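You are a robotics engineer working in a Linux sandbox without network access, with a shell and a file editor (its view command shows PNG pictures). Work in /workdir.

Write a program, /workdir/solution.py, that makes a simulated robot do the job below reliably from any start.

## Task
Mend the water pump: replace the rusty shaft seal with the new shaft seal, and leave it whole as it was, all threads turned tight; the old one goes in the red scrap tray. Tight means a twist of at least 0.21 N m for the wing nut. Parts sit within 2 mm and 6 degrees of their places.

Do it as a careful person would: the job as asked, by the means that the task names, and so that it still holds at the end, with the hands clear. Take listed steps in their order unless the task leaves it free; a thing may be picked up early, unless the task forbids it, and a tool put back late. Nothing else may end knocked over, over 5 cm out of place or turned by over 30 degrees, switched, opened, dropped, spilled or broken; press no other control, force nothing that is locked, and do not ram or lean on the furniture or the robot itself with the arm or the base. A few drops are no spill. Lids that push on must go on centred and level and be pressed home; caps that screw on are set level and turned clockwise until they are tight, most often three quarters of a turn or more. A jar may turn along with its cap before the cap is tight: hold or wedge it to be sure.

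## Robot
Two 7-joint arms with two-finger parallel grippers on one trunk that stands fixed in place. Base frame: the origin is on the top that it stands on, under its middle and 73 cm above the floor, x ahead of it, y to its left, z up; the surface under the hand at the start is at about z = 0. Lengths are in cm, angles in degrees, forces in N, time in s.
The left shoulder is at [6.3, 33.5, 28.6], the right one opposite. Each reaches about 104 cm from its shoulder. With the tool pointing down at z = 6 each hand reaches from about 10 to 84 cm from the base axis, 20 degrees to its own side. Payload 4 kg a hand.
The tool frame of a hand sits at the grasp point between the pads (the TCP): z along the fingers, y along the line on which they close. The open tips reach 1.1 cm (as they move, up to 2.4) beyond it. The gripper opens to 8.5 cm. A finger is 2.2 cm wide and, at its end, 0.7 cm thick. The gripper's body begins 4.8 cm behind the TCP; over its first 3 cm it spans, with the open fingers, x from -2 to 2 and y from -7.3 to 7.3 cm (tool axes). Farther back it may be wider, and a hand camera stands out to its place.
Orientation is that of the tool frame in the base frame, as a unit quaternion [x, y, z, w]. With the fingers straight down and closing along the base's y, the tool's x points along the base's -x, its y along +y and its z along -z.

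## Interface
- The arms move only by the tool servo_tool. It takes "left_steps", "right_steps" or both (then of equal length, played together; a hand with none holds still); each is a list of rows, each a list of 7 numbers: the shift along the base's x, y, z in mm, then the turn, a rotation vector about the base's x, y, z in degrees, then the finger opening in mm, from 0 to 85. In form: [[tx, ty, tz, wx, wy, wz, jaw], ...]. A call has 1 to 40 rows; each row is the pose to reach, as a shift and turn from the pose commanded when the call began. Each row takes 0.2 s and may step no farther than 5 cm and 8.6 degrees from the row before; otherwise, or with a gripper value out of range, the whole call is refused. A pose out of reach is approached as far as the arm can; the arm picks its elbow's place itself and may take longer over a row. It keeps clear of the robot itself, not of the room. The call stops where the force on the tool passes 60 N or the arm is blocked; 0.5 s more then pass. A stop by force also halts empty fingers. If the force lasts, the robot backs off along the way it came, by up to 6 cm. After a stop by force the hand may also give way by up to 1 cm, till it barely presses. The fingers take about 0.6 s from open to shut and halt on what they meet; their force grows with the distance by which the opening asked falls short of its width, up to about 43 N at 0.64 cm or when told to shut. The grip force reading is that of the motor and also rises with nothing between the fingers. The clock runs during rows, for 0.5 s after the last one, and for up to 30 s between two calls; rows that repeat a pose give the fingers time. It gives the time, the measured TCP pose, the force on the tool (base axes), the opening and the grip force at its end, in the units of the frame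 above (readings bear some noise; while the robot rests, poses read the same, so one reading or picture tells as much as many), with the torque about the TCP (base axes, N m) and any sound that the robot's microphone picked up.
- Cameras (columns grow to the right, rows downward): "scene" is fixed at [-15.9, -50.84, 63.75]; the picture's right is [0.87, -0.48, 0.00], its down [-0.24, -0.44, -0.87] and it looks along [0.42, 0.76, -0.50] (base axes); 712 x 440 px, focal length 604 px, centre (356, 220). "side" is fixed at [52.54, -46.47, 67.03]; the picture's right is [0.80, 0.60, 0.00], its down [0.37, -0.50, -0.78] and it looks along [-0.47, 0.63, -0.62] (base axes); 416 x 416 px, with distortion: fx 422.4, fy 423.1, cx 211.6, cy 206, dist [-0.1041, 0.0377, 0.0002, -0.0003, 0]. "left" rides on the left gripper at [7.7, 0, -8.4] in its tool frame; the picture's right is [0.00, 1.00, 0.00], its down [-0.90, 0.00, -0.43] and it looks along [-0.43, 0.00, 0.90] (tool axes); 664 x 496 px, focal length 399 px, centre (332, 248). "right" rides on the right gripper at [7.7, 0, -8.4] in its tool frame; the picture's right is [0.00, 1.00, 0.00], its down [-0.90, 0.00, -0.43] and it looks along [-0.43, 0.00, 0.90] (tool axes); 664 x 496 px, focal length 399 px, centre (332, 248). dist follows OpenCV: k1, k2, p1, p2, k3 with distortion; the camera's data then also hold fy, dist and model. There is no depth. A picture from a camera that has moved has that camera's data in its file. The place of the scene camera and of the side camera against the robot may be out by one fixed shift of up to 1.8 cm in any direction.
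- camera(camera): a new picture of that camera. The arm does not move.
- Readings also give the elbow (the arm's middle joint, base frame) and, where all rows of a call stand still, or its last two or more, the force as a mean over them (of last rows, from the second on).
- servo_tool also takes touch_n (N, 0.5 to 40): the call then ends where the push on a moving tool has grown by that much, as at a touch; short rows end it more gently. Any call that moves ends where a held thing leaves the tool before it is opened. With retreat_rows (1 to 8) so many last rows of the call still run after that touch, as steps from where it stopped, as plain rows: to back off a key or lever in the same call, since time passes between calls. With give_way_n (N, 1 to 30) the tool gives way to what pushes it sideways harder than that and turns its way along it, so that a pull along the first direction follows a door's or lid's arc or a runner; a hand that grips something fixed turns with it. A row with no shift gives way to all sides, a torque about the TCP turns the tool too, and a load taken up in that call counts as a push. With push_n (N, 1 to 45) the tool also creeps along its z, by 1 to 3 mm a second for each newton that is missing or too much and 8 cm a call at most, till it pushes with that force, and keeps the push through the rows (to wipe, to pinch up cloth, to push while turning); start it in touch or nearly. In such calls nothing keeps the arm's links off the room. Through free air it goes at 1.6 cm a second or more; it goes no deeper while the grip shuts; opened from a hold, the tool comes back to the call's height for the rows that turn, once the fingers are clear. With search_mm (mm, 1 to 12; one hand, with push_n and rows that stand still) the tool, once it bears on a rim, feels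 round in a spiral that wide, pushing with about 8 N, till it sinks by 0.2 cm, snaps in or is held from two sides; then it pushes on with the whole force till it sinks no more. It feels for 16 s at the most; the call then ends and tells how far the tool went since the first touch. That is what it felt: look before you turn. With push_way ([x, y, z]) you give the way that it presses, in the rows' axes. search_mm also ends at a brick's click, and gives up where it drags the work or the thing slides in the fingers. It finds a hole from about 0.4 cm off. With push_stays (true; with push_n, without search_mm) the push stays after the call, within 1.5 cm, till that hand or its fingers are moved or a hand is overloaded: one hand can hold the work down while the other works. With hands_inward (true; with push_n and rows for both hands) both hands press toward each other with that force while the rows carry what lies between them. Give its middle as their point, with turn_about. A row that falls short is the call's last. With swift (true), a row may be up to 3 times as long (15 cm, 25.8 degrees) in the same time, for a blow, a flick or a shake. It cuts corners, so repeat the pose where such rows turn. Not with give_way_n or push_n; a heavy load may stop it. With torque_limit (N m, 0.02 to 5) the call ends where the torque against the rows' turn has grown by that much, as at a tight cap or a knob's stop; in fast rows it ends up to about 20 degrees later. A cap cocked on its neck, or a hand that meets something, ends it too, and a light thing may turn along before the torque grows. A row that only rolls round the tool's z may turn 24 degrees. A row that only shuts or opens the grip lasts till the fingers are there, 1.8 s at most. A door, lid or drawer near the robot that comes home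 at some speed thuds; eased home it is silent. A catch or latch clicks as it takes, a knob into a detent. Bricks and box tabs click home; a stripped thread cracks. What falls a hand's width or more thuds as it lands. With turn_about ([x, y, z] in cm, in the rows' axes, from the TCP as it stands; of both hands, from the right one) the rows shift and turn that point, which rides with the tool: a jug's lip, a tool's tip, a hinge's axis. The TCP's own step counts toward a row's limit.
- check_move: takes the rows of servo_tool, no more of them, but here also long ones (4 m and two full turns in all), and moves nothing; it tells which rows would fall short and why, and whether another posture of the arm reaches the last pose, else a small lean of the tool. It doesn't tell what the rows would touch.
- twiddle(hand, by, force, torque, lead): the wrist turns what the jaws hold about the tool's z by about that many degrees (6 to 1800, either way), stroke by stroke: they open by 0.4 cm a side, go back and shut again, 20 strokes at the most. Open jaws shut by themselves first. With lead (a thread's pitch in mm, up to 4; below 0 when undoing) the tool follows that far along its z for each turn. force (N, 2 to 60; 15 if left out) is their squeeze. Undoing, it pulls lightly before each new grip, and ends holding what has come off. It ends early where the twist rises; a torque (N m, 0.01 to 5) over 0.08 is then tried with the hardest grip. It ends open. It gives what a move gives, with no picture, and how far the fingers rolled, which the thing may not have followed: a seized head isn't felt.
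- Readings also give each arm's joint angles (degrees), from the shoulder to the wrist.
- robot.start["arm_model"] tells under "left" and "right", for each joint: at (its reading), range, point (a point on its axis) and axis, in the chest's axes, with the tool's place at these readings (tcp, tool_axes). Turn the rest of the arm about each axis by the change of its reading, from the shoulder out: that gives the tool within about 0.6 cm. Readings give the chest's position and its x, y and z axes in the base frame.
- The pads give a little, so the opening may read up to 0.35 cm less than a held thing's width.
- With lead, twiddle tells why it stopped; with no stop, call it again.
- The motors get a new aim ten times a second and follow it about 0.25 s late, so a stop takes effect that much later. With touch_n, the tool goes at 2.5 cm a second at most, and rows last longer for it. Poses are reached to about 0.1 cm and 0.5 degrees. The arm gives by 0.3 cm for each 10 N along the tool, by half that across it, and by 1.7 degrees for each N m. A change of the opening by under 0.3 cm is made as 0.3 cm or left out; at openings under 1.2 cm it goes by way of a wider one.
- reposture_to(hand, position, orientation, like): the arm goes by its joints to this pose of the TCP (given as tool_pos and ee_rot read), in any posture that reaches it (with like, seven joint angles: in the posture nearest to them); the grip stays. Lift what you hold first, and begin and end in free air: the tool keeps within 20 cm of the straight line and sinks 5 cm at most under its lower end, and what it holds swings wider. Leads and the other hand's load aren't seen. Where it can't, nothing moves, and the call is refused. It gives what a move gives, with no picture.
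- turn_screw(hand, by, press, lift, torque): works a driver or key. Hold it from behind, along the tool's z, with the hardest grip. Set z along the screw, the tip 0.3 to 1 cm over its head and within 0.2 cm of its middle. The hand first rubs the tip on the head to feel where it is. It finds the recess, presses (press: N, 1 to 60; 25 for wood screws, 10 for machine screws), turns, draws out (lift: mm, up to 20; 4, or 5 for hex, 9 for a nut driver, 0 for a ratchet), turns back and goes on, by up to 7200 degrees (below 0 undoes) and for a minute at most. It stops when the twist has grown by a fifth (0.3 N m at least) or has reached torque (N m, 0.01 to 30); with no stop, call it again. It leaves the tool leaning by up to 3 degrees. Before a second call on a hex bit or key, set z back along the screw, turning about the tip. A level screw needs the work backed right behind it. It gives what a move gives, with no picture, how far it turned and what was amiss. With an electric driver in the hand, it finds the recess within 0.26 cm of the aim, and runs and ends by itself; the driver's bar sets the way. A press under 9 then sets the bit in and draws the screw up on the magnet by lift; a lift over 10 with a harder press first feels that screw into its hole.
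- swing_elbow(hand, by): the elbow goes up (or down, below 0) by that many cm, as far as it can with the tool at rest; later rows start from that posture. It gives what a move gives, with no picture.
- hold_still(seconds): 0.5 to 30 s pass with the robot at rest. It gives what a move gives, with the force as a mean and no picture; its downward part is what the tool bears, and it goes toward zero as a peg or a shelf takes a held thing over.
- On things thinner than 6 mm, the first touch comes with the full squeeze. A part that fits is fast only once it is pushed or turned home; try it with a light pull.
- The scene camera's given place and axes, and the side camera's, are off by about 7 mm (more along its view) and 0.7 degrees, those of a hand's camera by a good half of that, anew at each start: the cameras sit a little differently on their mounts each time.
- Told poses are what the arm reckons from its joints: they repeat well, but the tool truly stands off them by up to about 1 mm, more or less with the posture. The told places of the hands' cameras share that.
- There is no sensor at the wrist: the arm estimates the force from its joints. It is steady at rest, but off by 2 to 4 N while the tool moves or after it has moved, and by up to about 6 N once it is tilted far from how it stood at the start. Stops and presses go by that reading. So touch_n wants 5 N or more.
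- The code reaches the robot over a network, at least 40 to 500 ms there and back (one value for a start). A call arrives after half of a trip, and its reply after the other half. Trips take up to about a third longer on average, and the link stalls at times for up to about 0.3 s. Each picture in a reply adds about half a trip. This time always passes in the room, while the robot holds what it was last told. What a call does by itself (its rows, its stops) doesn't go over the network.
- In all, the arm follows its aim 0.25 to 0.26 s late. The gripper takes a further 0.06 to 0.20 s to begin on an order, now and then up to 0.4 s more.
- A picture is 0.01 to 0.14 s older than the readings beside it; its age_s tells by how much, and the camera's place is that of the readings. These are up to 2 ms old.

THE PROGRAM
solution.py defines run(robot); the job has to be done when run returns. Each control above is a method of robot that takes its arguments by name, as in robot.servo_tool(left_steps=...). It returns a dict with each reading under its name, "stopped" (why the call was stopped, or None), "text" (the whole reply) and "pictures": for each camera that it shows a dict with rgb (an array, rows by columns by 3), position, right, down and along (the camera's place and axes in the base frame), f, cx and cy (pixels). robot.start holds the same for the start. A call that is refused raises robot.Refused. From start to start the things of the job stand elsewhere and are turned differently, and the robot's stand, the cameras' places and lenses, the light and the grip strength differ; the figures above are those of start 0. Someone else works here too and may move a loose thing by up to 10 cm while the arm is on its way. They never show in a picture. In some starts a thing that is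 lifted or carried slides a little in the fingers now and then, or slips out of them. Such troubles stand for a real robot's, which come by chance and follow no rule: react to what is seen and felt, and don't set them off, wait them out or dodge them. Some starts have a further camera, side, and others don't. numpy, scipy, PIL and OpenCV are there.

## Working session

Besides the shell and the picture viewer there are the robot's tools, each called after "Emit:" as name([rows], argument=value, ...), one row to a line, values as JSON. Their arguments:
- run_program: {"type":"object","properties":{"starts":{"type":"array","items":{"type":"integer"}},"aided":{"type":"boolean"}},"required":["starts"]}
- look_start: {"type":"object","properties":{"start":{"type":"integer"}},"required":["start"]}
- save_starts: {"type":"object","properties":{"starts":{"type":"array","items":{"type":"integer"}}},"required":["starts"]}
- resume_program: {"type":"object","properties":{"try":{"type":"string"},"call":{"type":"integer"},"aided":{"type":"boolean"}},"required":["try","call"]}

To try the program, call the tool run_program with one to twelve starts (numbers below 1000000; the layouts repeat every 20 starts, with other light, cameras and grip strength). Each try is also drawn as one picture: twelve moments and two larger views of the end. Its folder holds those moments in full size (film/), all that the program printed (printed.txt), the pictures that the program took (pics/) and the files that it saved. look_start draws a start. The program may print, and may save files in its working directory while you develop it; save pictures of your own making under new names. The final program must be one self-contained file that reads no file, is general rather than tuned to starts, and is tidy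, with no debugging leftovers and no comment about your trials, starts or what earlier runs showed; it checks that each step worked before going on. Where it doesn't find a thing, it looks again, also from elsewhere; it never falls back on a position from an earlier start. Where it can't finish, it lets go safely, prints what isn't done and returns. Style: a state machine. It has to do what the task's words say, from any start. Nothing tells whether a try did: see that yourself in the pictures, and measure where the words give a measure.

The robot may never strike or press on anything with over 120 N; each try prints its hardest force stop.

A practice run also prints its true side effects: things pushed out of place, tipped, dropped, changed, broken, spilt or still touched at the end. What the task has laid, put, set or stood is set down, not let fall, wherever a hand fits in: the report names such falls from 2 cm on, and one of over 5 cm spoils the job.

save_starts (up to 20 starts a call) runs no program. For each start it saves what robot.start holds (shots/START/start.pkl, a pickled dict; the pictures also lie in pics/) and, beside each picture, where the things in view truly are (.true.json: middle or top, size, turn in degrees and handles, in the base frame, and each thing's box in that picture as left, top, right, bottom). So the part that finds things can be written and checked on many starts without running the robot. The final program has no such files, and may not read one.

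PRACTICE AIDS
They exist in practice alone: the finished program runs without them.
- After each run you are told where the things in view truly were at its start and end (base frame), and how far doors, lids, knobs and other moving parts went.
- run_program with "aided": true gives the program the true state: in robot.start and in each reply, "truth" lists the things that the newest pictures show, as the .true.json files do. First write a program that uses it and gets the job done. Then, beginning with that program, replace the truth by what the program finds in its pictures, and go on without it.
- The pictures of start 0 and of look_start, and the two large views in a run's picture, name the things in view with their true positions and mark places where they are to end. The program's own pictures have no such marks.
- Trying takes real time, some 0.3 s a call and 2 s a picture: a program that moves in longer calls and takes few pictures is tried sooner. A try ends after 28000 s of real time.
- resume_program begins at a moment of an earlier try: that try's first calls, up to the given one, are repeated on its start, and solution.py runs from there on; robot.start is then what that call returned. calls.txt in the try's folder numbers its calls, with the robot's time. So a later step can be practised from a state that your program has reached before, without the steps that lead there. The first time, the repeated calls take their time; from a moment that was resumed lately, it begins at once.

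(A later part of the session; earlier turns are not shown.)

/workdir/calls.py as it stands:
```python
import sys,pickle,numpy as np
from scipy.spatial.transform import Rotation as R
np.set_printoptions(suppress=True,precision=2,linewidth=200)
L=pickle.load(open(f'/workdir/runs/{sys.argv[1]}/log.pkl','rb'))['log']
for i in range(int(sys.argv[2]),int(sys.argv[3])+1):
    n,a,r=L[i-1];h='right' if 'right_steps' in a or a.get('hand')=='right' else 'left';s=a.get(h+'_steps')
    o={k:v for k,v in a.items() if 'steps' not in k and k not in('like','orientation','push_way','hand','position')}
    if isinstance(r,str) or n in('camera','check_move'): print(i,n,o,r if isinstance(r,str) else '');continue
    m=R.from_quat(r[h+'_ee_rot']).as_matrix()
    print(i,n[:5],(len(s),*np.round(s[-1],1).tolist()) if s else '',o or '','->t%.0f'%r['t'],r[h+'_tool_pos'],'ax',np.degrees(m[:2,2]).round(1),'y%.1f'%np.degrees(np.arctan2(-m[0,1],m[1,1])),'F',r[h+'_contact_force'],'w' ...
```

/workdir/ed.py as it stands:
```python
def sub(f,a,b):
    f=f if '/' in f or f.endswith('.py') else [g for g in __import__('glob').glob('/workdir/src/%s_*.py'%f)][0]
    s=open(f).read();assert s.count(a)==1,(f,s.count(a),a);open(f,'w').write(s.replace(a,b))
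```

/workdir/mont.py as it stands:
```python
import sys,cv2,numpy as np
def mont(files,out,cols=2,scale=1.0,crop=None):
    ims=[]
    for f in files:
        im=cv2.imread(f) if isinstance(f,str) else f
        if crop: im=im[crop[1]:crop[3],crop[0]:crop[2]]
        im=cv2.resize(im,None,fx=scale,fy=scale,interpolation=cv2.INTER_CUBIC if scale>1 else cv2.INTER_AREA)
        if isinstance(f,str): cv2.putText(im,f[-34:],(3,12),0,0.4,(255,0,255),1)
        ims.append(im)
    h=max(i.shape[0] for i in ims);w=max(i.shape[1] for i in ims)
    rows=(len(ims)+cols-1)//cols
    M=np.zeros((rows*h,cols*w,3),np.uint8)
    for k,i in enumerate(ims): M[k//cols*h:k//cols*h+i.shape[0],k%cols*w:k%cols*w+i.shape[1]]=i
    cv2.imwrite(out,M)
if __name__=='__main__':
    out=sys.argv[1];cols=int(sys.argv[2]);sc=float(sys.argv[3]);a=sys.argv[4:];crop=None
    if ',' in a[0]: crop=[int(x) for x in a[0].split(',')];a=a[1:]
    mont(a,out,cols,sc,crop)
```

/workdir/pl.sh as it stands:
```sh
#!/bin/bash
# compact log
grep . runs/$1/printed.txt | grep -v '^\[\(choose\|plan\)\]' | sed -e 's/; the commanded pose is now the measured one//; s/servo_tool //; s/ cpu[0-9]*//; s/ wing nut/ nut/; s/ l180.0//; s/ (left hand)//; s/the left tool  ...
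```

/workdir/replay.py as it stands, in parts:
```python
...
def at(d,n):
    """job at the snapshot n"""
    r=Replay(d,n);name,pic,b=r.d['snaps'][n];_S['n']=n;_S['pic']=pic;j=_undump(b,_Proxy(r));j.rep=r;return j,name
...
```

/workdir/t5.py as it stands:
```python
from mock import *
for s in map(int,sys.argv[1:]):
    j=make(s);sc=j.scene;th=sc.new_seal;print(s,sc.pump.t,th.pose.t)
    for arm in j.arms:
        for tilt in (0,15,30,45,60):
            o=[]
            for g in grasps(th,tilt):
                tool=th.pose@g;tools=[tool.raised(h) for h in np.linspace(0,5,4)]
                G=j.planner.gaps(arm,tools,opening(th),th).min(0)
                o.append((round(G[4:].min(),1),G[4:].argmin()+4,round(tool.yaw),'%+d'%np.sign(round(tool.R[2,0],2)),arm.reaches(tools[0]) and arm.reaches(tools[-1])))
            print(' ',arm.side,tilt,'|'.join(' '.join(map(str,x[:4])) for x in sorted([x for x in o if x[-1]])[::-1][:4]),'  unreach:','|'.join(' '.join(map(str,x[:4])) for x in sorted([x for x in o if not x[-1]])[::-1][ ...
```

Emit:
run_program(starts=[0,3,4,5,8,9,10,11,12,14,17,19], aided=true)

```text
start 0: the program ran to its end; ended at 1016 s after 456 calls; force stops 0; side effects: none; picture: runs/017_start0/film.png
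truly, at the start (base frame, cm): new shaft seal middle [28.1, 5.7, 0.8], turned -69.0 degrees; brass impeller middle [24.0, -7.0, 13.2], turned -90.0 degrees; pump cover middle [22.8, -7.0, 13.4], turned -90.0 degrees; wing nut middle [24.0, -1.4, 15.0], turned -90.0 degrees; wing nut middle [24.0, -12.6, 15.0], turned -90.0 degrees; red scrap tray top [23.8, 16.3, 0.4], turned 98.0 degrees; leaflet middle [42.8, 6.3, 13.3], turned -91.0 degrees; red scrap tray middle [23.8, 16.3, 1.5], turned 98.0 degrees
truly, at the end (base frame, cm): new shaft seal middle [24.0, -7.0, 11.5], turned -85.0 degrees; brass impeller middle [24.0, -7.0, 13.2], turned -88.0 degrees; pump cover middle [22.8, -7.0, 13.4], turned -90.0 degrees; wing nut middle [24.0, -1.4, 15.0], turned -102.0 degrees; wing nut middle [24.0, -12.6, 15.0], turned -112.0 degrees; rusty shaft seal middle [23.8, 16.2, 1.2], turned -72.0 degrees; red scrap tray top [23.8, 16.3, 0.4], turned 98.0 degrees; leaflet middle [42.8, 6.3, 13.3], turned -91.0 degrees; red scrap tray middle [23.8, 16.3, 1.5], turned 98.0 degrees
5, -1.0]
   drive -4 left 0 g14.8 0.7 [-2.4, 1.3, -1.3]
   pic51 inspect second wing nut (24.01 -1.40 14.12 y168.1 l0.0) s0.66 err [0.01 0.01 0.07] ty-12 tl0
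The second wing nut took a twist of 0.29 N m.
[choose] #454 t1007 cpu53 left second wing nut pump (23.98 -1.39 21.65 y50.7 l180.0) w4.52
[withdraw] #454 t1007 cpu53 left second wing nut pump (23.98 -1.39 21.65 y50.7 l180.0) w4.52
[report] #456 t1016 cpu53 left second wing nut pump (23.98 -1.39 32.00 y50.7 l180.0) w4.52
The pump is mended.

start 3: the program ran to its end; ended at 922 s after 453 calls; force stops 0; side effects: none; picture: runs/017_start3/film.png
truly, at the start (base frame, cm): new shaft seal middle [23.5, -17.7, 0.8], turned 120.0 degrees; brass impeller middle [29.0, -2.0, 13.2], turned -90.0 degrees; pump cover middle [27.8, -2.0, 13.4], turned -90.0 degrees; wing nut middle [29.0, 3.6, 15.0], turned -90.0 degrees; wing nut middle [29.0, -7.6, 15.0], turned -90.0 degrees; red scrap tray top [23.9, 20.6, 0.4], turned -81.0 degrees; leaflet middle [56.3, -1.5, 13.3], turned -78.0 degrees
truly, at the end (base frame, cm): new shaft seal middle [29.0, -2.0, 11.5], turned 152.0 degrees; brass impeller middle [29.0, -2.0, 13.2], turned -88.0 degrees; pump cover middle [27.8, -2.0, 13.4], turned -90.0 degrees; wing nut middle [29.0, 3.6, 15.0], turned -98.0 degrees; wing nut middle [29.0, -7.6, 15.0], turned 77.0 degrees; rusty shaft seal middle [24.1, 20.5, 1.2], turned -71.0 degrees; red scrap tray top [23.9, 20.6, 0.4], turned -81.0 degrees; red scrap tray middle [23.9, 20.6, 1.5], turned -81.0 degrees; leaflet middle [56.3, -1.5, 13.3], turned -78.0 degrees
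0.2, -0.3, 1.5]
   drive -4 left 0 g15.4 0.52 [1.6, 0.8, 1.0]
   pic51 inspect second wing nut (29.05 3.57 14.10 y-8.4 l0.0) s0.62 err [ 0.06 -0.03  0.05] ty-8 tl0
The second wing nut took a twist of 0.39 N m.
[choose] #451 t914 cpu52 left second wing nut pump (29.04 3.58 21.65 y53.1 l180.0) w4.56
[withdraw] #451 t914 cpu52 left second wing nut pump (29.04 3.58 21.65 y53.1 l180.0) w4.56
[report] #453 t922 cpu52 left second wing nut pump (29.04 3.58 32.00 y53.1 l180.0) w4.56
The pump is mended.

start 4: the program ran to its end; ended at 974 s after 460 calls; force stops 0; side effects: none; picture: runs/017_start4/film.png
truly, at the start (base frame, cm): new shaft seal middle [30.5, 4.0, 0.8], turned 51.0 degrees; brass impeller middle [24.0, -7.0, 13.2], turned -90.0 degrees; pump cover middle [22.8, -7.0, 13.4], turned -90.0 degrees; wing nut middle [24.0, -1.4, 15.0], turned -90.0 degrees; wing nut middle [24.0, -12.6, 15.0], turned -90.0 degrees; red scrap tray top [15.0, 10.2, 0.4], turned -150.0 degrees; leaflet middle [49.4, -10.0, 13.3], turned -83.0 degrees
truly, at the end (base frame, cm): new shaft seal middle [24.0, -7.0, 11.5], turned 35.0 degrees; brass impeller middle [24.0, -7.0, 13.2], turned -88.0 degrees; pump cover middle [22.8, -7.0, 13.4], turned -90.0 degrees; wing nut middle [24.0, -1.4, 15.0], turned -106.0 degrees; wing nut middle [24.0, -12.6, 15.0], turned 68.0 degrees; rusty shaft seal middle [14.9, 10.1, 1.2], turned -100.0 degrees; red scrap tray top [15.0, 10.2, 0.4], turned -150.0 degrees; red scrap tray middle [15.0, 10.2, 1.5], turned -150.0 degrees; leaflet middle [49.4, -10.0, 13.3], turned -83.0 degrees
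4, -0.3]
   drive -4 left 0 g17.1 0.54 [-1.2, 0.3, 0.2]
   pic51 inspect second wing nut (23.93 -1.41 14.12 y163.8 l0.0) s0.67 err [-0.07 -0.01  0.07] ty-16 tl0
The second wing nut took a twist of 0.48 N m.
[choose] #458 t965 cpu55 left second wing nut pump (23.97 -1.39 21.63 y42.6 l180.0) w4.51
[withdraw] #458 t965 cpu55 left second wing nut pump (23.97 -1.39 21.63 y42.6 l180.0) w4.51
[report] #460 t974 cpu55 left second wing nut pump (23.97 -1.39 32.00 y42.6 l180.0) w4.51
The pump is mended.

start 5: the program ran to its end; ended at 1143 s after 472 calls; force stops 0; side effects: none; picture: runs/017_start5/film.png
truly, at the start (base frame, cm): new shaft seal middle [29.1, -1.1, 0.8], turned 105.0 degrees; pump cover middle [22.8, -12.0, 13.4], turned -90.0 degrees; wing nut middle [24.0, -6.4, 15.0], turned -90.0 degrees; wing nut middle [24.0, -17.6, 15.0], turned -90.0 degrees; red scrap tray top [18.0, 16.9, 0.4], turned -92.0 degrees; leaflet middle [49.3, -1.2, 13.3], turned -81.0 degrees
truly, at the end (base frame, cm): new shaft seal middle [24.0, -12.0, 11.5], turned 88.0 degrees; brass impeller middle [24.0, -12.0, 13.2], turned -88.0 degrees; pump cover middle [22.8, -12.0, 13.4], turned -90.0 degrees; wing nut middle [24.0, -6.4, 15.0], turned -107.0 degrees; wing nut middle [24.0, -17.6, 15.0], turned 68.0 degrees; rusty shaft seal middle [17.9, 16.7, 1.2], turned -82.0 degrees; red scrap tray top [18.0, 16.9, 0.4], turned -92.0 degrees; leaflet middle [49.3, -1.2, 13.3], turned -81.0 degrees; red scrap tray middle [18.0, 16.9, 1.5], turned -92.0 degrees
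 0.1]
   drive -4 left 0 g14.6 0.3 [3.5, -3.3, -0.2]
   pic53 inspect second wing nut (24.00 -6.47 14.09 y163.1 l0.0) s0.62 err [-0.   -0.07  0.04] ty-17 tl0
The second wing nut took a twist of 0.34 N m.
[choose] #470 t1133 cpu54 left second wing nut pump (23.98 -6.48 21.70 y43.6 l180.0) w4.52
[withdraw] #470 t1133 cpu54 left second wing nut pump (23.98 -6.48 21.70 y43.6 l180.0) w4.52
[report] #472 t1143 cpu54 left second wing nut pump (23.98 -6.48 32.00 y43.6 l180.0) w4.52
The pump is mended.

start 8: the program ran to its end; ended at 1028 s after 456 calls; force stops 0; side effects: none; picture: runs/017_start8/film.png
truly, at the start (base frame, cm): new shaft seal middle [27.0, 6.3, 0.8], turned -72.0 degrees; brass impeller middle [24.0, -7.0, 13.2], turned -90.0 degrees; pump cover middle [22.8, -7.0, 13.4], turned -90.0 degrees; wing nut middle [24.0, -1.4, 15.0], turned -90.0 degrees; wing nut middle [24.0, -12.6, 15.0], turned -90.0 degrees; red scrap tray top [12.5, 16.3, 0.4], turned 63.0 degrees; leaflet middle [44.9, 5.1, 13.3], turned -84.0 degrees
truly, at the end (base frame, cm): new shaft seal middle [24.0, -7.0, 11.5], turned -64.0 degrees; brass impeller middle [24.0, -7.0, 13.2], turned -88.0 degrees; pump cover middle [22.8, -7.0, 13.4], turned -90.0 degrees; wing nut middle [24.0, -1.4, 15.0], turned -104.0 degrees; wing nut middle [24.0, -12.6, 15.0], turned -110.0 degrees; rusty shaft seal middle [12.6, 16.2, 1.2], turned -66.0 degrees; red scrap tray top [12.5, 16.3, 0.4], turned 63.0 degrees; leaflet middle [44.9, 5.1, 13.3], turned -84.0 degrees; red scrap tray middle [12.5, 16.3, 1.5], turned 63.0 degrees
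.9]
   drive -4 left -0 g14.6 0.49 [-0.7, 0.2, -0.8]
   pic52 inspect second wing nut (23.98 -1.39 14.03 y165.7 l0.0) s0.61 err [-0.02  0.01 -0.02] ty-14 tl0
The second wing nut took a twist of 0.39 N m.
[choose] #454 t1019 cpu52 left second wing nut pump (23.99 -1.40 21.75 y46.7 l180.0) w4.48
[withdraw] #454 t1019 cpu52 left second wing nut pump (23.99 -1.40 21.75 y46.7 l180.0) w4.48
[report] #456 t1028 cpu52 left second wing nut pump (23.99 -1.40 32.00 y46.7 l180.0) w4.48
The pump is mended.

start 9: the program ran to its end; ended at 982 s after 451 calls; force stops 0; side effects: none; picture: runs/017_start9/film.png
truly, at the start (base frame, cm): new shaft seal middle [16.0, 10.6, 0.8], turned -54.0 degrees; brass impeller middle [29.0, -12.0, 13.2], turned -90.0 degrees; pump cover middle [27.8, -12.0, 13.4], turned -90.0 degrees; wing nut middle [29.0, -6.4, 15.0], turned -90.0 degrees; wing nut middle [29.0, -17.6, 15.0], turned -90.0 degrees; red scrap tray top [33.5, 8.7, 0.4], turned -54.0 degrees; leaflet middle [53.6, -13.0, 13.3], turned -89.0 degrees; red scrap tray middle [33.5, 8.7, 1.5], turned -54.0 degrees
truly, at the end (base frame, cm): new shaft seal middle [29.0, -12.0, 11.5], turned 54.0 degrees; brass impeller middle [29.0, -12.0, 13.2], turned -88.0 degrees; pump cover middle [27.8, -12.0, 13.4], turned -90.0 degrees; wing nut middle [29.0, -6.4, 15.0], turned -100.0 degrees; wing nut middle [29.0, -17.6, 15.0], turned 74.0 degrees; rusty shaft seal middle [33.5, 8.7, 1.2], turned -64.0 degrees; red scrap tray top [33.5, 8.7, 0.4], turned -54.0 degrees; leaflet middle [53.6, -13.0, 13.3], turned -89.0 degrees; red scrap tray middle [33.5, 8.7, 1.5], turned -54.0 degrees
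, 0.2, 0.0]
   drive -4 left -0 g15.6 0.51 [0.4, -0.6, 0.1]
   pic51 inspect second wing nut (29.02 -6.33 14.09 y-9.9 l0.0) s0.60 err [0.02 0.07 0.04] ty-10 tl0
The second wing nut took a twist of 0.39 N m.
[choose] #449 t973 cpu55 left second wing nut pump (28.96 -6.30 21.69 y53.4 l180.0) w4.49
[withdraw] #449 t973 cpu55 left second wing nut pump (28.96 -6.30 21.69 y53.4 l180.0) w4.49
[report] #451 t982 cpu55 left second wing nut pump (28.96 -6.30 32.00 y53.4 l180.0) w4.49
The pump is mended.

start 10: the program ran to its end; ended at 938 s after 443 calls; force stops 0; side effects: none; picture: runs/017_start10/film.png
truly, at the start (base frame, cm): new shaft seal middle [33.6, 7.5, 0.8], turned 98.0 degrees; brass impeller middle [29.0, -7.0, 13.2], turned -90.0 degrees; pump cover middle [27.8, -7.0, 13.4], turned -90.0 degrees; wing nut middle [29.0, -1.4, 15.0], turned -90.0 degrees; wing nut middle [29.0, -12.6, 15.0], turned -90.0 degrees; red scrap tray top [14.0, 12.6, 0.4], turned 93.0 degrees; leaflet middle [51.9, 7.0, 13.3], turned -85.0 degrees
truly, at the end (base frame, cm): brass impeller middle [29.0, -7.0, 13.2], turned -88.0 degrees; pump cover middle [27.8, -7.0, 13.4], turned -90.0 degrees; wing nut middle [29.0, -1.4, 15.0], turned 83.0 degrees; wing nut middle [29.0, -12.6, 15.0], turned 80.0 degrees; rusty shaft seal middle [13.9, 12.5, 1.2], turned 163.0 degrees; red scrap tray top [14.0, 12.6, 0.4], turned 93.0 degrees; leaflet middle [51.9, 7.0, 13.3], turned -85.0 degrees; red scrap tray middle [14.0, 12.6, 1.5], turned 93.0 degrees
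1.2, 1.4]
   drive -4 left 0 g16.3 0.57 [2.4, 1.5, 2.3]
   pic51 inspect second wing nut (28.99 -1.36 14.05 y172.9 l0.0) s0.66 err [-0.01  0.04 -0.  ] ty173 tl0
The second wing nut took a twist of 0.39 N m.
[choose] #441 t929 cpu52 left second wing nut pump (29.01 -1.39 21.68 y54.9 l180.0) w4.55
[withdraw] #441 t929 cpu52 left second wing nut pump (29.01 -1.39 21.68 y54.9 l180.0) w4.55
[report] #443 t938 cpu52 left second wing nut pump (29.01 -1.39 32.00 y54.9 l180.0) w4.55
The pump is mended.

start 11: the program ran to its end; ended at 1089 s after 490 calls; force stops 0; side effects: none; picture: runs/017_start11/film.png
truly, at the start (base frame, cm): new shaft seal middle [27.2, -27.0, 0.8], turned 45.0 degrees; brass impeller middle [29.0, -12.0, 13.2], turned -90.0 degrees; pump cover middle [27.8, -12.0, 13.4], turned -90.0 degrees; wing nut middle [29.0, -6.4, 15.0], turned -90.0 degrees; wing nut middle [29.0, -17.6, 15.0], turned -90.0 degrees; red scrap tray top [16.6, 11.6, 0.4], turned -82.0 degrees; leaflet middle [56.8, -12.8, 13.3], turned -100.0 degrees
truly, at the end (base frame, cm): new shaft seal middle [29.0, -12.0, 11.5], turned 47.0 degrees; brass impeller middle [29.0, -12.0, 13.2], turned -88.0 degrees; pump cover middle [27.8, -12.0, 13.4], turned -90.0 degrees; wing nut middle [29.0, -6.4, 15.0], turned -109.0 degrees; wing nut middle [29.0, -17.6, 15.0], turned 73.0 degrees; rusty shaft seal middle [16.6, 11.6, 1.2], turned 168.0 degrees; red scrap tray top [16.6, 11.6, 0.4], turned -82.0 degrees; leaflet middle [56.8, -12.8, 13.3], turned -100.0 degrees; red scrap tray middle [16.6, 11.6, 1.5], turned -82.0 degrees
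, 0.1]
   drive -4 left 0 g15.6 0.49 [1.2, 2.7, 1.6]
   pic54 inspect second wing nut (29.10 -6.37 13.98 y161.5 l0.0) s0.68 err [ 0.1   0.03 -0.07] ty-19 tl0
The second wing nut took a twist of 0.47 N m.
[choose] #488 t1079 cpu57 left second wing nut pump (29.08 -6.36 21.54 y40.2 l180.0) w4.51
[withdraw] #488 t1079 cpu57 left second wing nut pump (29.08 -6.36 21.54 y40.2 l180.0) w4.51
[report] #490 t1088 cpu57 left second wing nut pump (29.08 -6.36 32.00 y40.2 l180.0) w4.51
The pump is mended.

start 12: the program ran to its end; ended at 1052 s after 463 calls; force stops 0; side effects: none; picture: runs/017_start12/film.png
truly, at the start (base frame, cm): new shaft seal middle [33.1, -28.4, 0.8], turned -3.0 degrees; pump cover middle [22.8, -17.0, 13.4], turned -90.0 degrees; wing nut middle [24.0, -11.4, 15.0], turned -90.0 degrees; wing nut middle [24.0, -22.6, 15.0], turned -90.0 degrees; red scrap tray top [23.8, 4.1, 0.4], turned -169.0 degrees; leaflet middle [51.8, -24.6, 13.3], turned -101.0 degrees
truly, at the end (base frame, cm): new shaft seal middle [24.0, -17.0, 11.5], turned -18.0 degrees; brass impeller middle [24.0, -17.0, 13.2], turned -89.0 degrees; pump cover middle [22.8, -17.1, 13.4], turned -90.0 degrees; wing nut middle [24.0, -11.4, 15.0], turned 71.0 degrees; wing nut middle [24.0, -22.6, 15.0], turned 63.0 degrees; rusty shaft seal middle [23.6, 4.0, 1.2], turned -78.0 degrees; red scrap tray top [23.7, 4.1, 0.4], turned -169.0 degrees; red scrap tray middle [23.7, 4.1, 1.5], turned -169.0 degrees; leaflet middle [51.8, -24.6, 13.3], turned -101.0 degrees
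8]
   drive -4 left 0 g14.5 0.55 [2.7, 0.8, 0.4]
   pic52 inspect second wing nut (24.02 -11.46 14.04 y161.0 l0.0) s0.62 err [ 0.02 -0.06 -0.01] ty161 tl0
The second wing nut took a twist of 0.36 N m.
[choose] #461 t1043 cpu53 left second wing nut pump (24.01 -11.43 21.61 y41.3 l180.0) w4.52
[withdraw] #461 t1043 cpu53 left second wing nut pump (24.01 -11.43 21.61 y41.3 l180.0) w4.52
[report] #463 t1052 cpu53 left second wing nut pump (24.01 -11.43 32.00 y41.3 l180.0) w4.52
The pump is mended.

start 14: the program ran to its end; ended at 1157 s after 461 calls; force stops 0; side effects: none; picture: runs/017_start14/film.png
truly, at the start (base frame, cm): new shaft seal middle [31.7, 8.0, 0.8], turned -150.0 degrees; pump cover middle [22.8, -7.0, 13.4], turned -90.0 degrees; wing nut middle [24.0, -1.4, 15.0], turned -90.0 degrees; wing nut middle [24.0, -12.6, 15.0], turned -90.0 degrees; red scrap tray top [35.2, 21.8, 0.4], turned -52.0 degrees; leaflet middle [46.2, -14.7, 13.3], turned -92.0 degrees; red scrap tray middle [35.2, 21.8, 1.5], turned -52.0 degrees
truly, at the end (base frame, cm): new shaft seal middle [24.0, -7.0, 11.5], turned -108.0 degrees; brass impeller middle [24.0, -7.0, 13.2], turned -88.0 degrees; pump cover middle [22.8, -7.0, 13.4], turned -90.0 degrees; wing nut middle [24.0, -1.4, 15.0], turned -104.0 degrees; wing nut middle [24.0, -12.6, 15.0], turned 70.0 degrees; rusty shaft seal middle [35.4, 21.8, 1.2], turned -43.0 degrees; red scrap tray top [35.2, 21.8, 0.4], turned -52.0 degrees; leaflet middle [46.2, -14.7, 13.3], turned -92.0 degrees; red scrap tray middle [35.2, 21.8, 1.5], turned -52.0 degrees
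, 4.5]
   drive -4 left -0 g14.6 0.46 [-4.3, -0.8, 2.1]
   pic51 inspect second wing nut (24.02 -1.33 14.06 y165.8 l0.0) s0.65 err [0.02 0.07 0.01] ty-14 tl0
The second wing nut took a twist of 0.33 N m.
[choose] #459 t1146 cpu57 left second wing nut pump (24.00 -1.34 21.63 y46.8 l180.0) w4.48
[withdraw] #459 t1146 cpu57 left second wing nut pump (24.00 -1.34 21.63 y46.8 l180.0) w4.48
[report] #461 t1156 cpu57 left second wing nut pump (24.00 -1.34 32.00 y46.8 l180.0) w4.48
The pump is mended.

start 17: the program ran to its end; ended at 991 s after 456 calls; force stops 0; side effects: none; picture: runs/017_start17/film.png
truly, at the start (base frame, cm): new shaft seal middle [14.3, -14.8, 0.8], turned -79.0 degrees; brass impeller middle [29.0, -12.0, 13.2], turned -90.0 degrees; pump cover middle [27.8, -12.0, 13.4], turned -90.0 degrees; wing nut middle [29.0, -6.4, 15.0], turned -90.0 degrees; wing nut middle [29.0, -17.6, 15.0], turned -90.0 degrees; red scrap tray top [24.7, 9.4, 0.4], turned 128.0 degrees; leaflet middle [57.4, 0.8, 13.3], turned -90.0 degrees
truly, at the end (base frame, cm): new shaft seal middle [29.0, -12.0, 11.5], turned -17.0 degrees; brass impeller middle [29.0, -12.0, 13.2], turned -88.0 degrees; pump cover middle [27.8, -12.0, 13.4], turned -90.0 degrees; wing nut middle [29.0, -6.4, 15.0], turned 74.0 degrees; wing nut middle [29.0, -17.6, 15.0], turned 69.0 degrees; rusty shaft seal middle [24.8, 9.4, 1.2], turned -82.0 degrees; red scrap tray top [24.7, 9.4, 0.4], turned 128.0 degrees; red scrap tray middle [24.7, 9.4, 1.5], turned 128.0 degrees; leaflet middle [57.4, 0.8, 13.3], turned -90.0 degrees
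, -0.3]
   drive -4 left 0 g17.2 0.33 [0.7, -2.6, -0.6]
   pic51 inspect second wing nut (28.99 -6.38 14.10 y164.0 l0.0) s0.66 err [-0.01  0.02  0.05] ty164 tl0
The second wing nut took a twist of 0.38 N m.
[choose] #454 t982 cpu53 left second wing nut pump (29.00 -6.34 21.64 y45.5 l180.0) w4.56
[withdraw] #454 t982 cpu53 left second wing nut pump (29.00 -6.34 21.64 y45.5 l180.0) w4.56
[report] #456 t991 cpu53 left second wing nut pump (29.00 -6.34 32.00 y45.5 l180.0) w4.56
The pump is mended.

start 19: the program ran to its end; ended at 1118 s after 467 calls; force stops 0; side effects: none; picture: runs/017_start19/film.png
truly, at the start (base frame, cm): new shaft seal middle [6.0, -16.3, 0.8], turned 164.0 degrees; pump cover middle [17.8, -12.0, 13.4], turned -90.0 degrees; wing nut middle [19.0, -6.4, 15.0], turned -90.0 degrees; wing nut middle [19.0, -17.6, 15.0], turned -90.0 degrees; red scrap tray top [24.1, 17.9, 0.4], turned -52.0 degrees; leaflet middle [46.1, -5.8, 13.3], turned -96.0 degrees
truly, at the end (base frame, cm): new shaft seal middle [19.0, -12.0, 11.5], turned -155.0 degrees; brass impeller middle [19.0, -12.0, 13.2], turned -88.0 degrees; pump cover middle [17.8, -12.0, 13.4], turned -90.0 degrees; wing nut middle [19.0, -6.4, 15.0], turned 64.0 degrees; wing nut middle [19.0, -17.6, 15.0], turned 61.0 degrees; rusty shaft seal middle [24.0, 17.7, 1.2], turned 158.0 degrees; red scrap tray top [24.1, 17.9, 0.4], turned -52.0 degrees; leaflet middle [46.1, -5.8, 13.3], turned -96.0 degrees; red scrap tray middle [24.1, 17.9, 1.5], turned -52.0 degrees
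 1.9]
   drive -4 left 0 g15.1 0.63 [-1.7, 2.2, 2.5]
   pic51 inspect second wing nut (19.02 -6.40 14.00 y154.5 l0.0) s0.67 err [ 0.01  0.   -0.05] ty154 tl0
The second wing nut took a twist of 0.43 N m.
[choose] #465 t1108 cpu55 left second wing nut pump (19.00 -6.45 21.65 y33.4 l180.0) w4.48
[withdraw] #465 t1108 cpu55 left second wing nut pump (19.00 -6.45 21.65 y33.4 l180.0) w4.48
[report] #467 t1118 cpu55 left second wing nut pump (19.00 -6.45 32.00 y33.4 l180.0) w4.48
The pump is mended.
```

```bash
cd /workdir
cat > odd.py <<'E'
import sys,re,glob,os
num=lambda s:[float(x) for x in re.findall(r'-?\d+\.?\d*',s)]
for d in sorted(sum((glob.glob(f'/workdir/runs/{a}') for a in sys.argv[1:]),[]),key=lambda d:num(d)):
    T=[l for l in open(d+'/printed.txt').read().split('\n') if l];st='';o=[];tw=[];seen={}
    for l in T:
        l=l.replace('; the commanded pose is now the measured one','').replace(' wing nut',' nut').replace('servo_tool ','').replace('the left tool went since the first touch','went').strip();show=True
        if l[0]=='[':
            st=l.split()[0]+l.split()[1];show=l.startswith(('[search','[let_go'))
            l=l.split('(')[0]
        elif 'took a twist' in l: tw+=num(l);show=False
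        elif ' hold ' in l:
            a=num(l.split('slid')[1]);show='False' in l or max(map(abs,a[:3]))>.16 or max(map(abs,a[3:5]))>1.5 or a[6]<.6 or len(a)>11 and (a[11]>2 or max(map(abs,a[7:10]))>.17)
            l=re.sub(r'\(.*?\) ','',l)
        elif ' inspect ' in l: a=num(l.split(')')[1]);show=a[0]<.55 or max(map(abs,a[1:4]),default=0)>.19
        elif l.startswith('feel'): show=num(l)[0]>1.0 and not (1.35<num(l)[0]<1.65 and num(l)[1]<14)
        elif l.startswith('drive'): show=abs(num(l)[1])>2 and 'undo' not in st or num(l)[2]>19
        elif l.startswith(('calibrated','The pump is m')) or 'survey' in st and 'missing -> loose' in l or 'undo' in st and 'held thing' in l: show=False
        if show: o.append('   '+st+' '+re.sub(' +',' ',l)[:150])
    print(os.path.basename(d),tw,T[-1][:60]);[print(x) for x in o[:25]]
E
python3 odd.py '017_*'
```

```text
017_start0 [0.43, 0.29] The pump is mended.
   [carry]#122 pic14 hold True slid [-0.07 0.06 -0.04] [-7.31 -0.43 1.67] s0.82 err [ 0.04 0.04 -0.02] ty100 tl9
017_start3 [0.43, 0.39] The pump is mended.
   [carry]#172 pic23 review scrap tray loose -> loose (23.92 20.32 0.00 y99.1 l0.1) s0.68 err [ 0.02 -0.28 0. ] ty9 tl0
017_start4 [0.34, 0.48] The pump is mended.
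   [mount]#360 feel short 1.42 at z 18.24 [-0.5, 1.5, -0.9]
   [mount]#360 >> #363 went: [0.0, 0.03, -0.07] | stopped in row 3 (left hand): it sank and bears again, or is held from two sides
017_start5 [0.31, 0.34] The pump is mended.
   [mount]#202 feel short 3.60 at z 16.41 [3.3, -0.8, 0.7]
   [mount]#202 >> #205 went: [-0.03, 0.07, 0.01] | stopped in row 3 (left hand): it sank and bears again, or is held from two sides
   [mount]#365 feel short 1.42 at z 18.24 [1.4, -2.3, 0.0]
   [mount]#365 >> #368 went: [0.0, 0.01, -0.19]
   [carry]#370 pic46 hold True slid [-0.14 0. -0. ] [ 0.01 -0.02 1.24] s0.77 err [ 0.17 0.02 -0.22] ty21 tl0
   [mount]#373 feel short 1.29 at z 18.11 [2.3, -3.4, 0.8]
   [mount]#373 >> #376 went: [0.08, 0.12, -0.99] | stopped in row 3 (left hand): it sank and bears again, or is held from two sides
017_start8 [0.33, 0.39] The pump is mended.
   [carry]#120 pic14 hold True slid [-0.08 0.1 -0.01] [-8.35 -0.85 4.13] s0.77 err [ 0. 0. -0.03] ty-100 tl12
   [carry]#124 pic15 hold True slid [-0. -0. -0.] [ 0.09 -0.99 -1.64] s0.79 err [-0.07 -0.01 -0.02] ty-36 tl4
017_start9 [0.41, 0.39] The pump is mended.
017_start10 [0.45, 0.39] The pump is mended.
017_start11 [0.39, 0.16, 0.47] The pump is mended.
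   [undo]#17 drive 112 left 42 g32.0 -0.19 [2.3, 2.6, -0.2]
017_start12 [0.38, 0.36] The pump is mended.
   [mount]#364 feel short 1.50 at z 18.32 [0.7, 1.5, 2.3]
   [mount]#364 >> #367 went: [0.02, 0.08, -0.95] | stopped in row 3 (left hand): it sank and bears again, or is held from two sides
017_start14 [0.36, 0.33] The pump is mended.
   [mount]#196 feel short 3.65 at z 16.45 [-1.1, 2.3, 2.0]
   [mount]#196 >> #199 went: [0.03, 0.11, -3.16] | stopped in row 3 (left hand): it sank and bears again, or is held from two sides
   [mount]#254 feel short 1.47 at z 18.29 [-1.4, 0.4, 1.3]
   [mount]#254 >> #257 went: [0.02, 0.06, -0.92] | stopped in row 3 (left hand): it sank and bears again, or is held from two sides
017_start17 [0.47, 0.38] The pump is mended.
   [carry]#353 pic44 hold True slid [-0.06 -0.08 -0.04] [ 6.32 -0.7 -4.98] s0.76 err [ 0.08 0.01 -0.05] ty-152 tl9
017_start19 [0.37, 0.43] The pump is mended.
```

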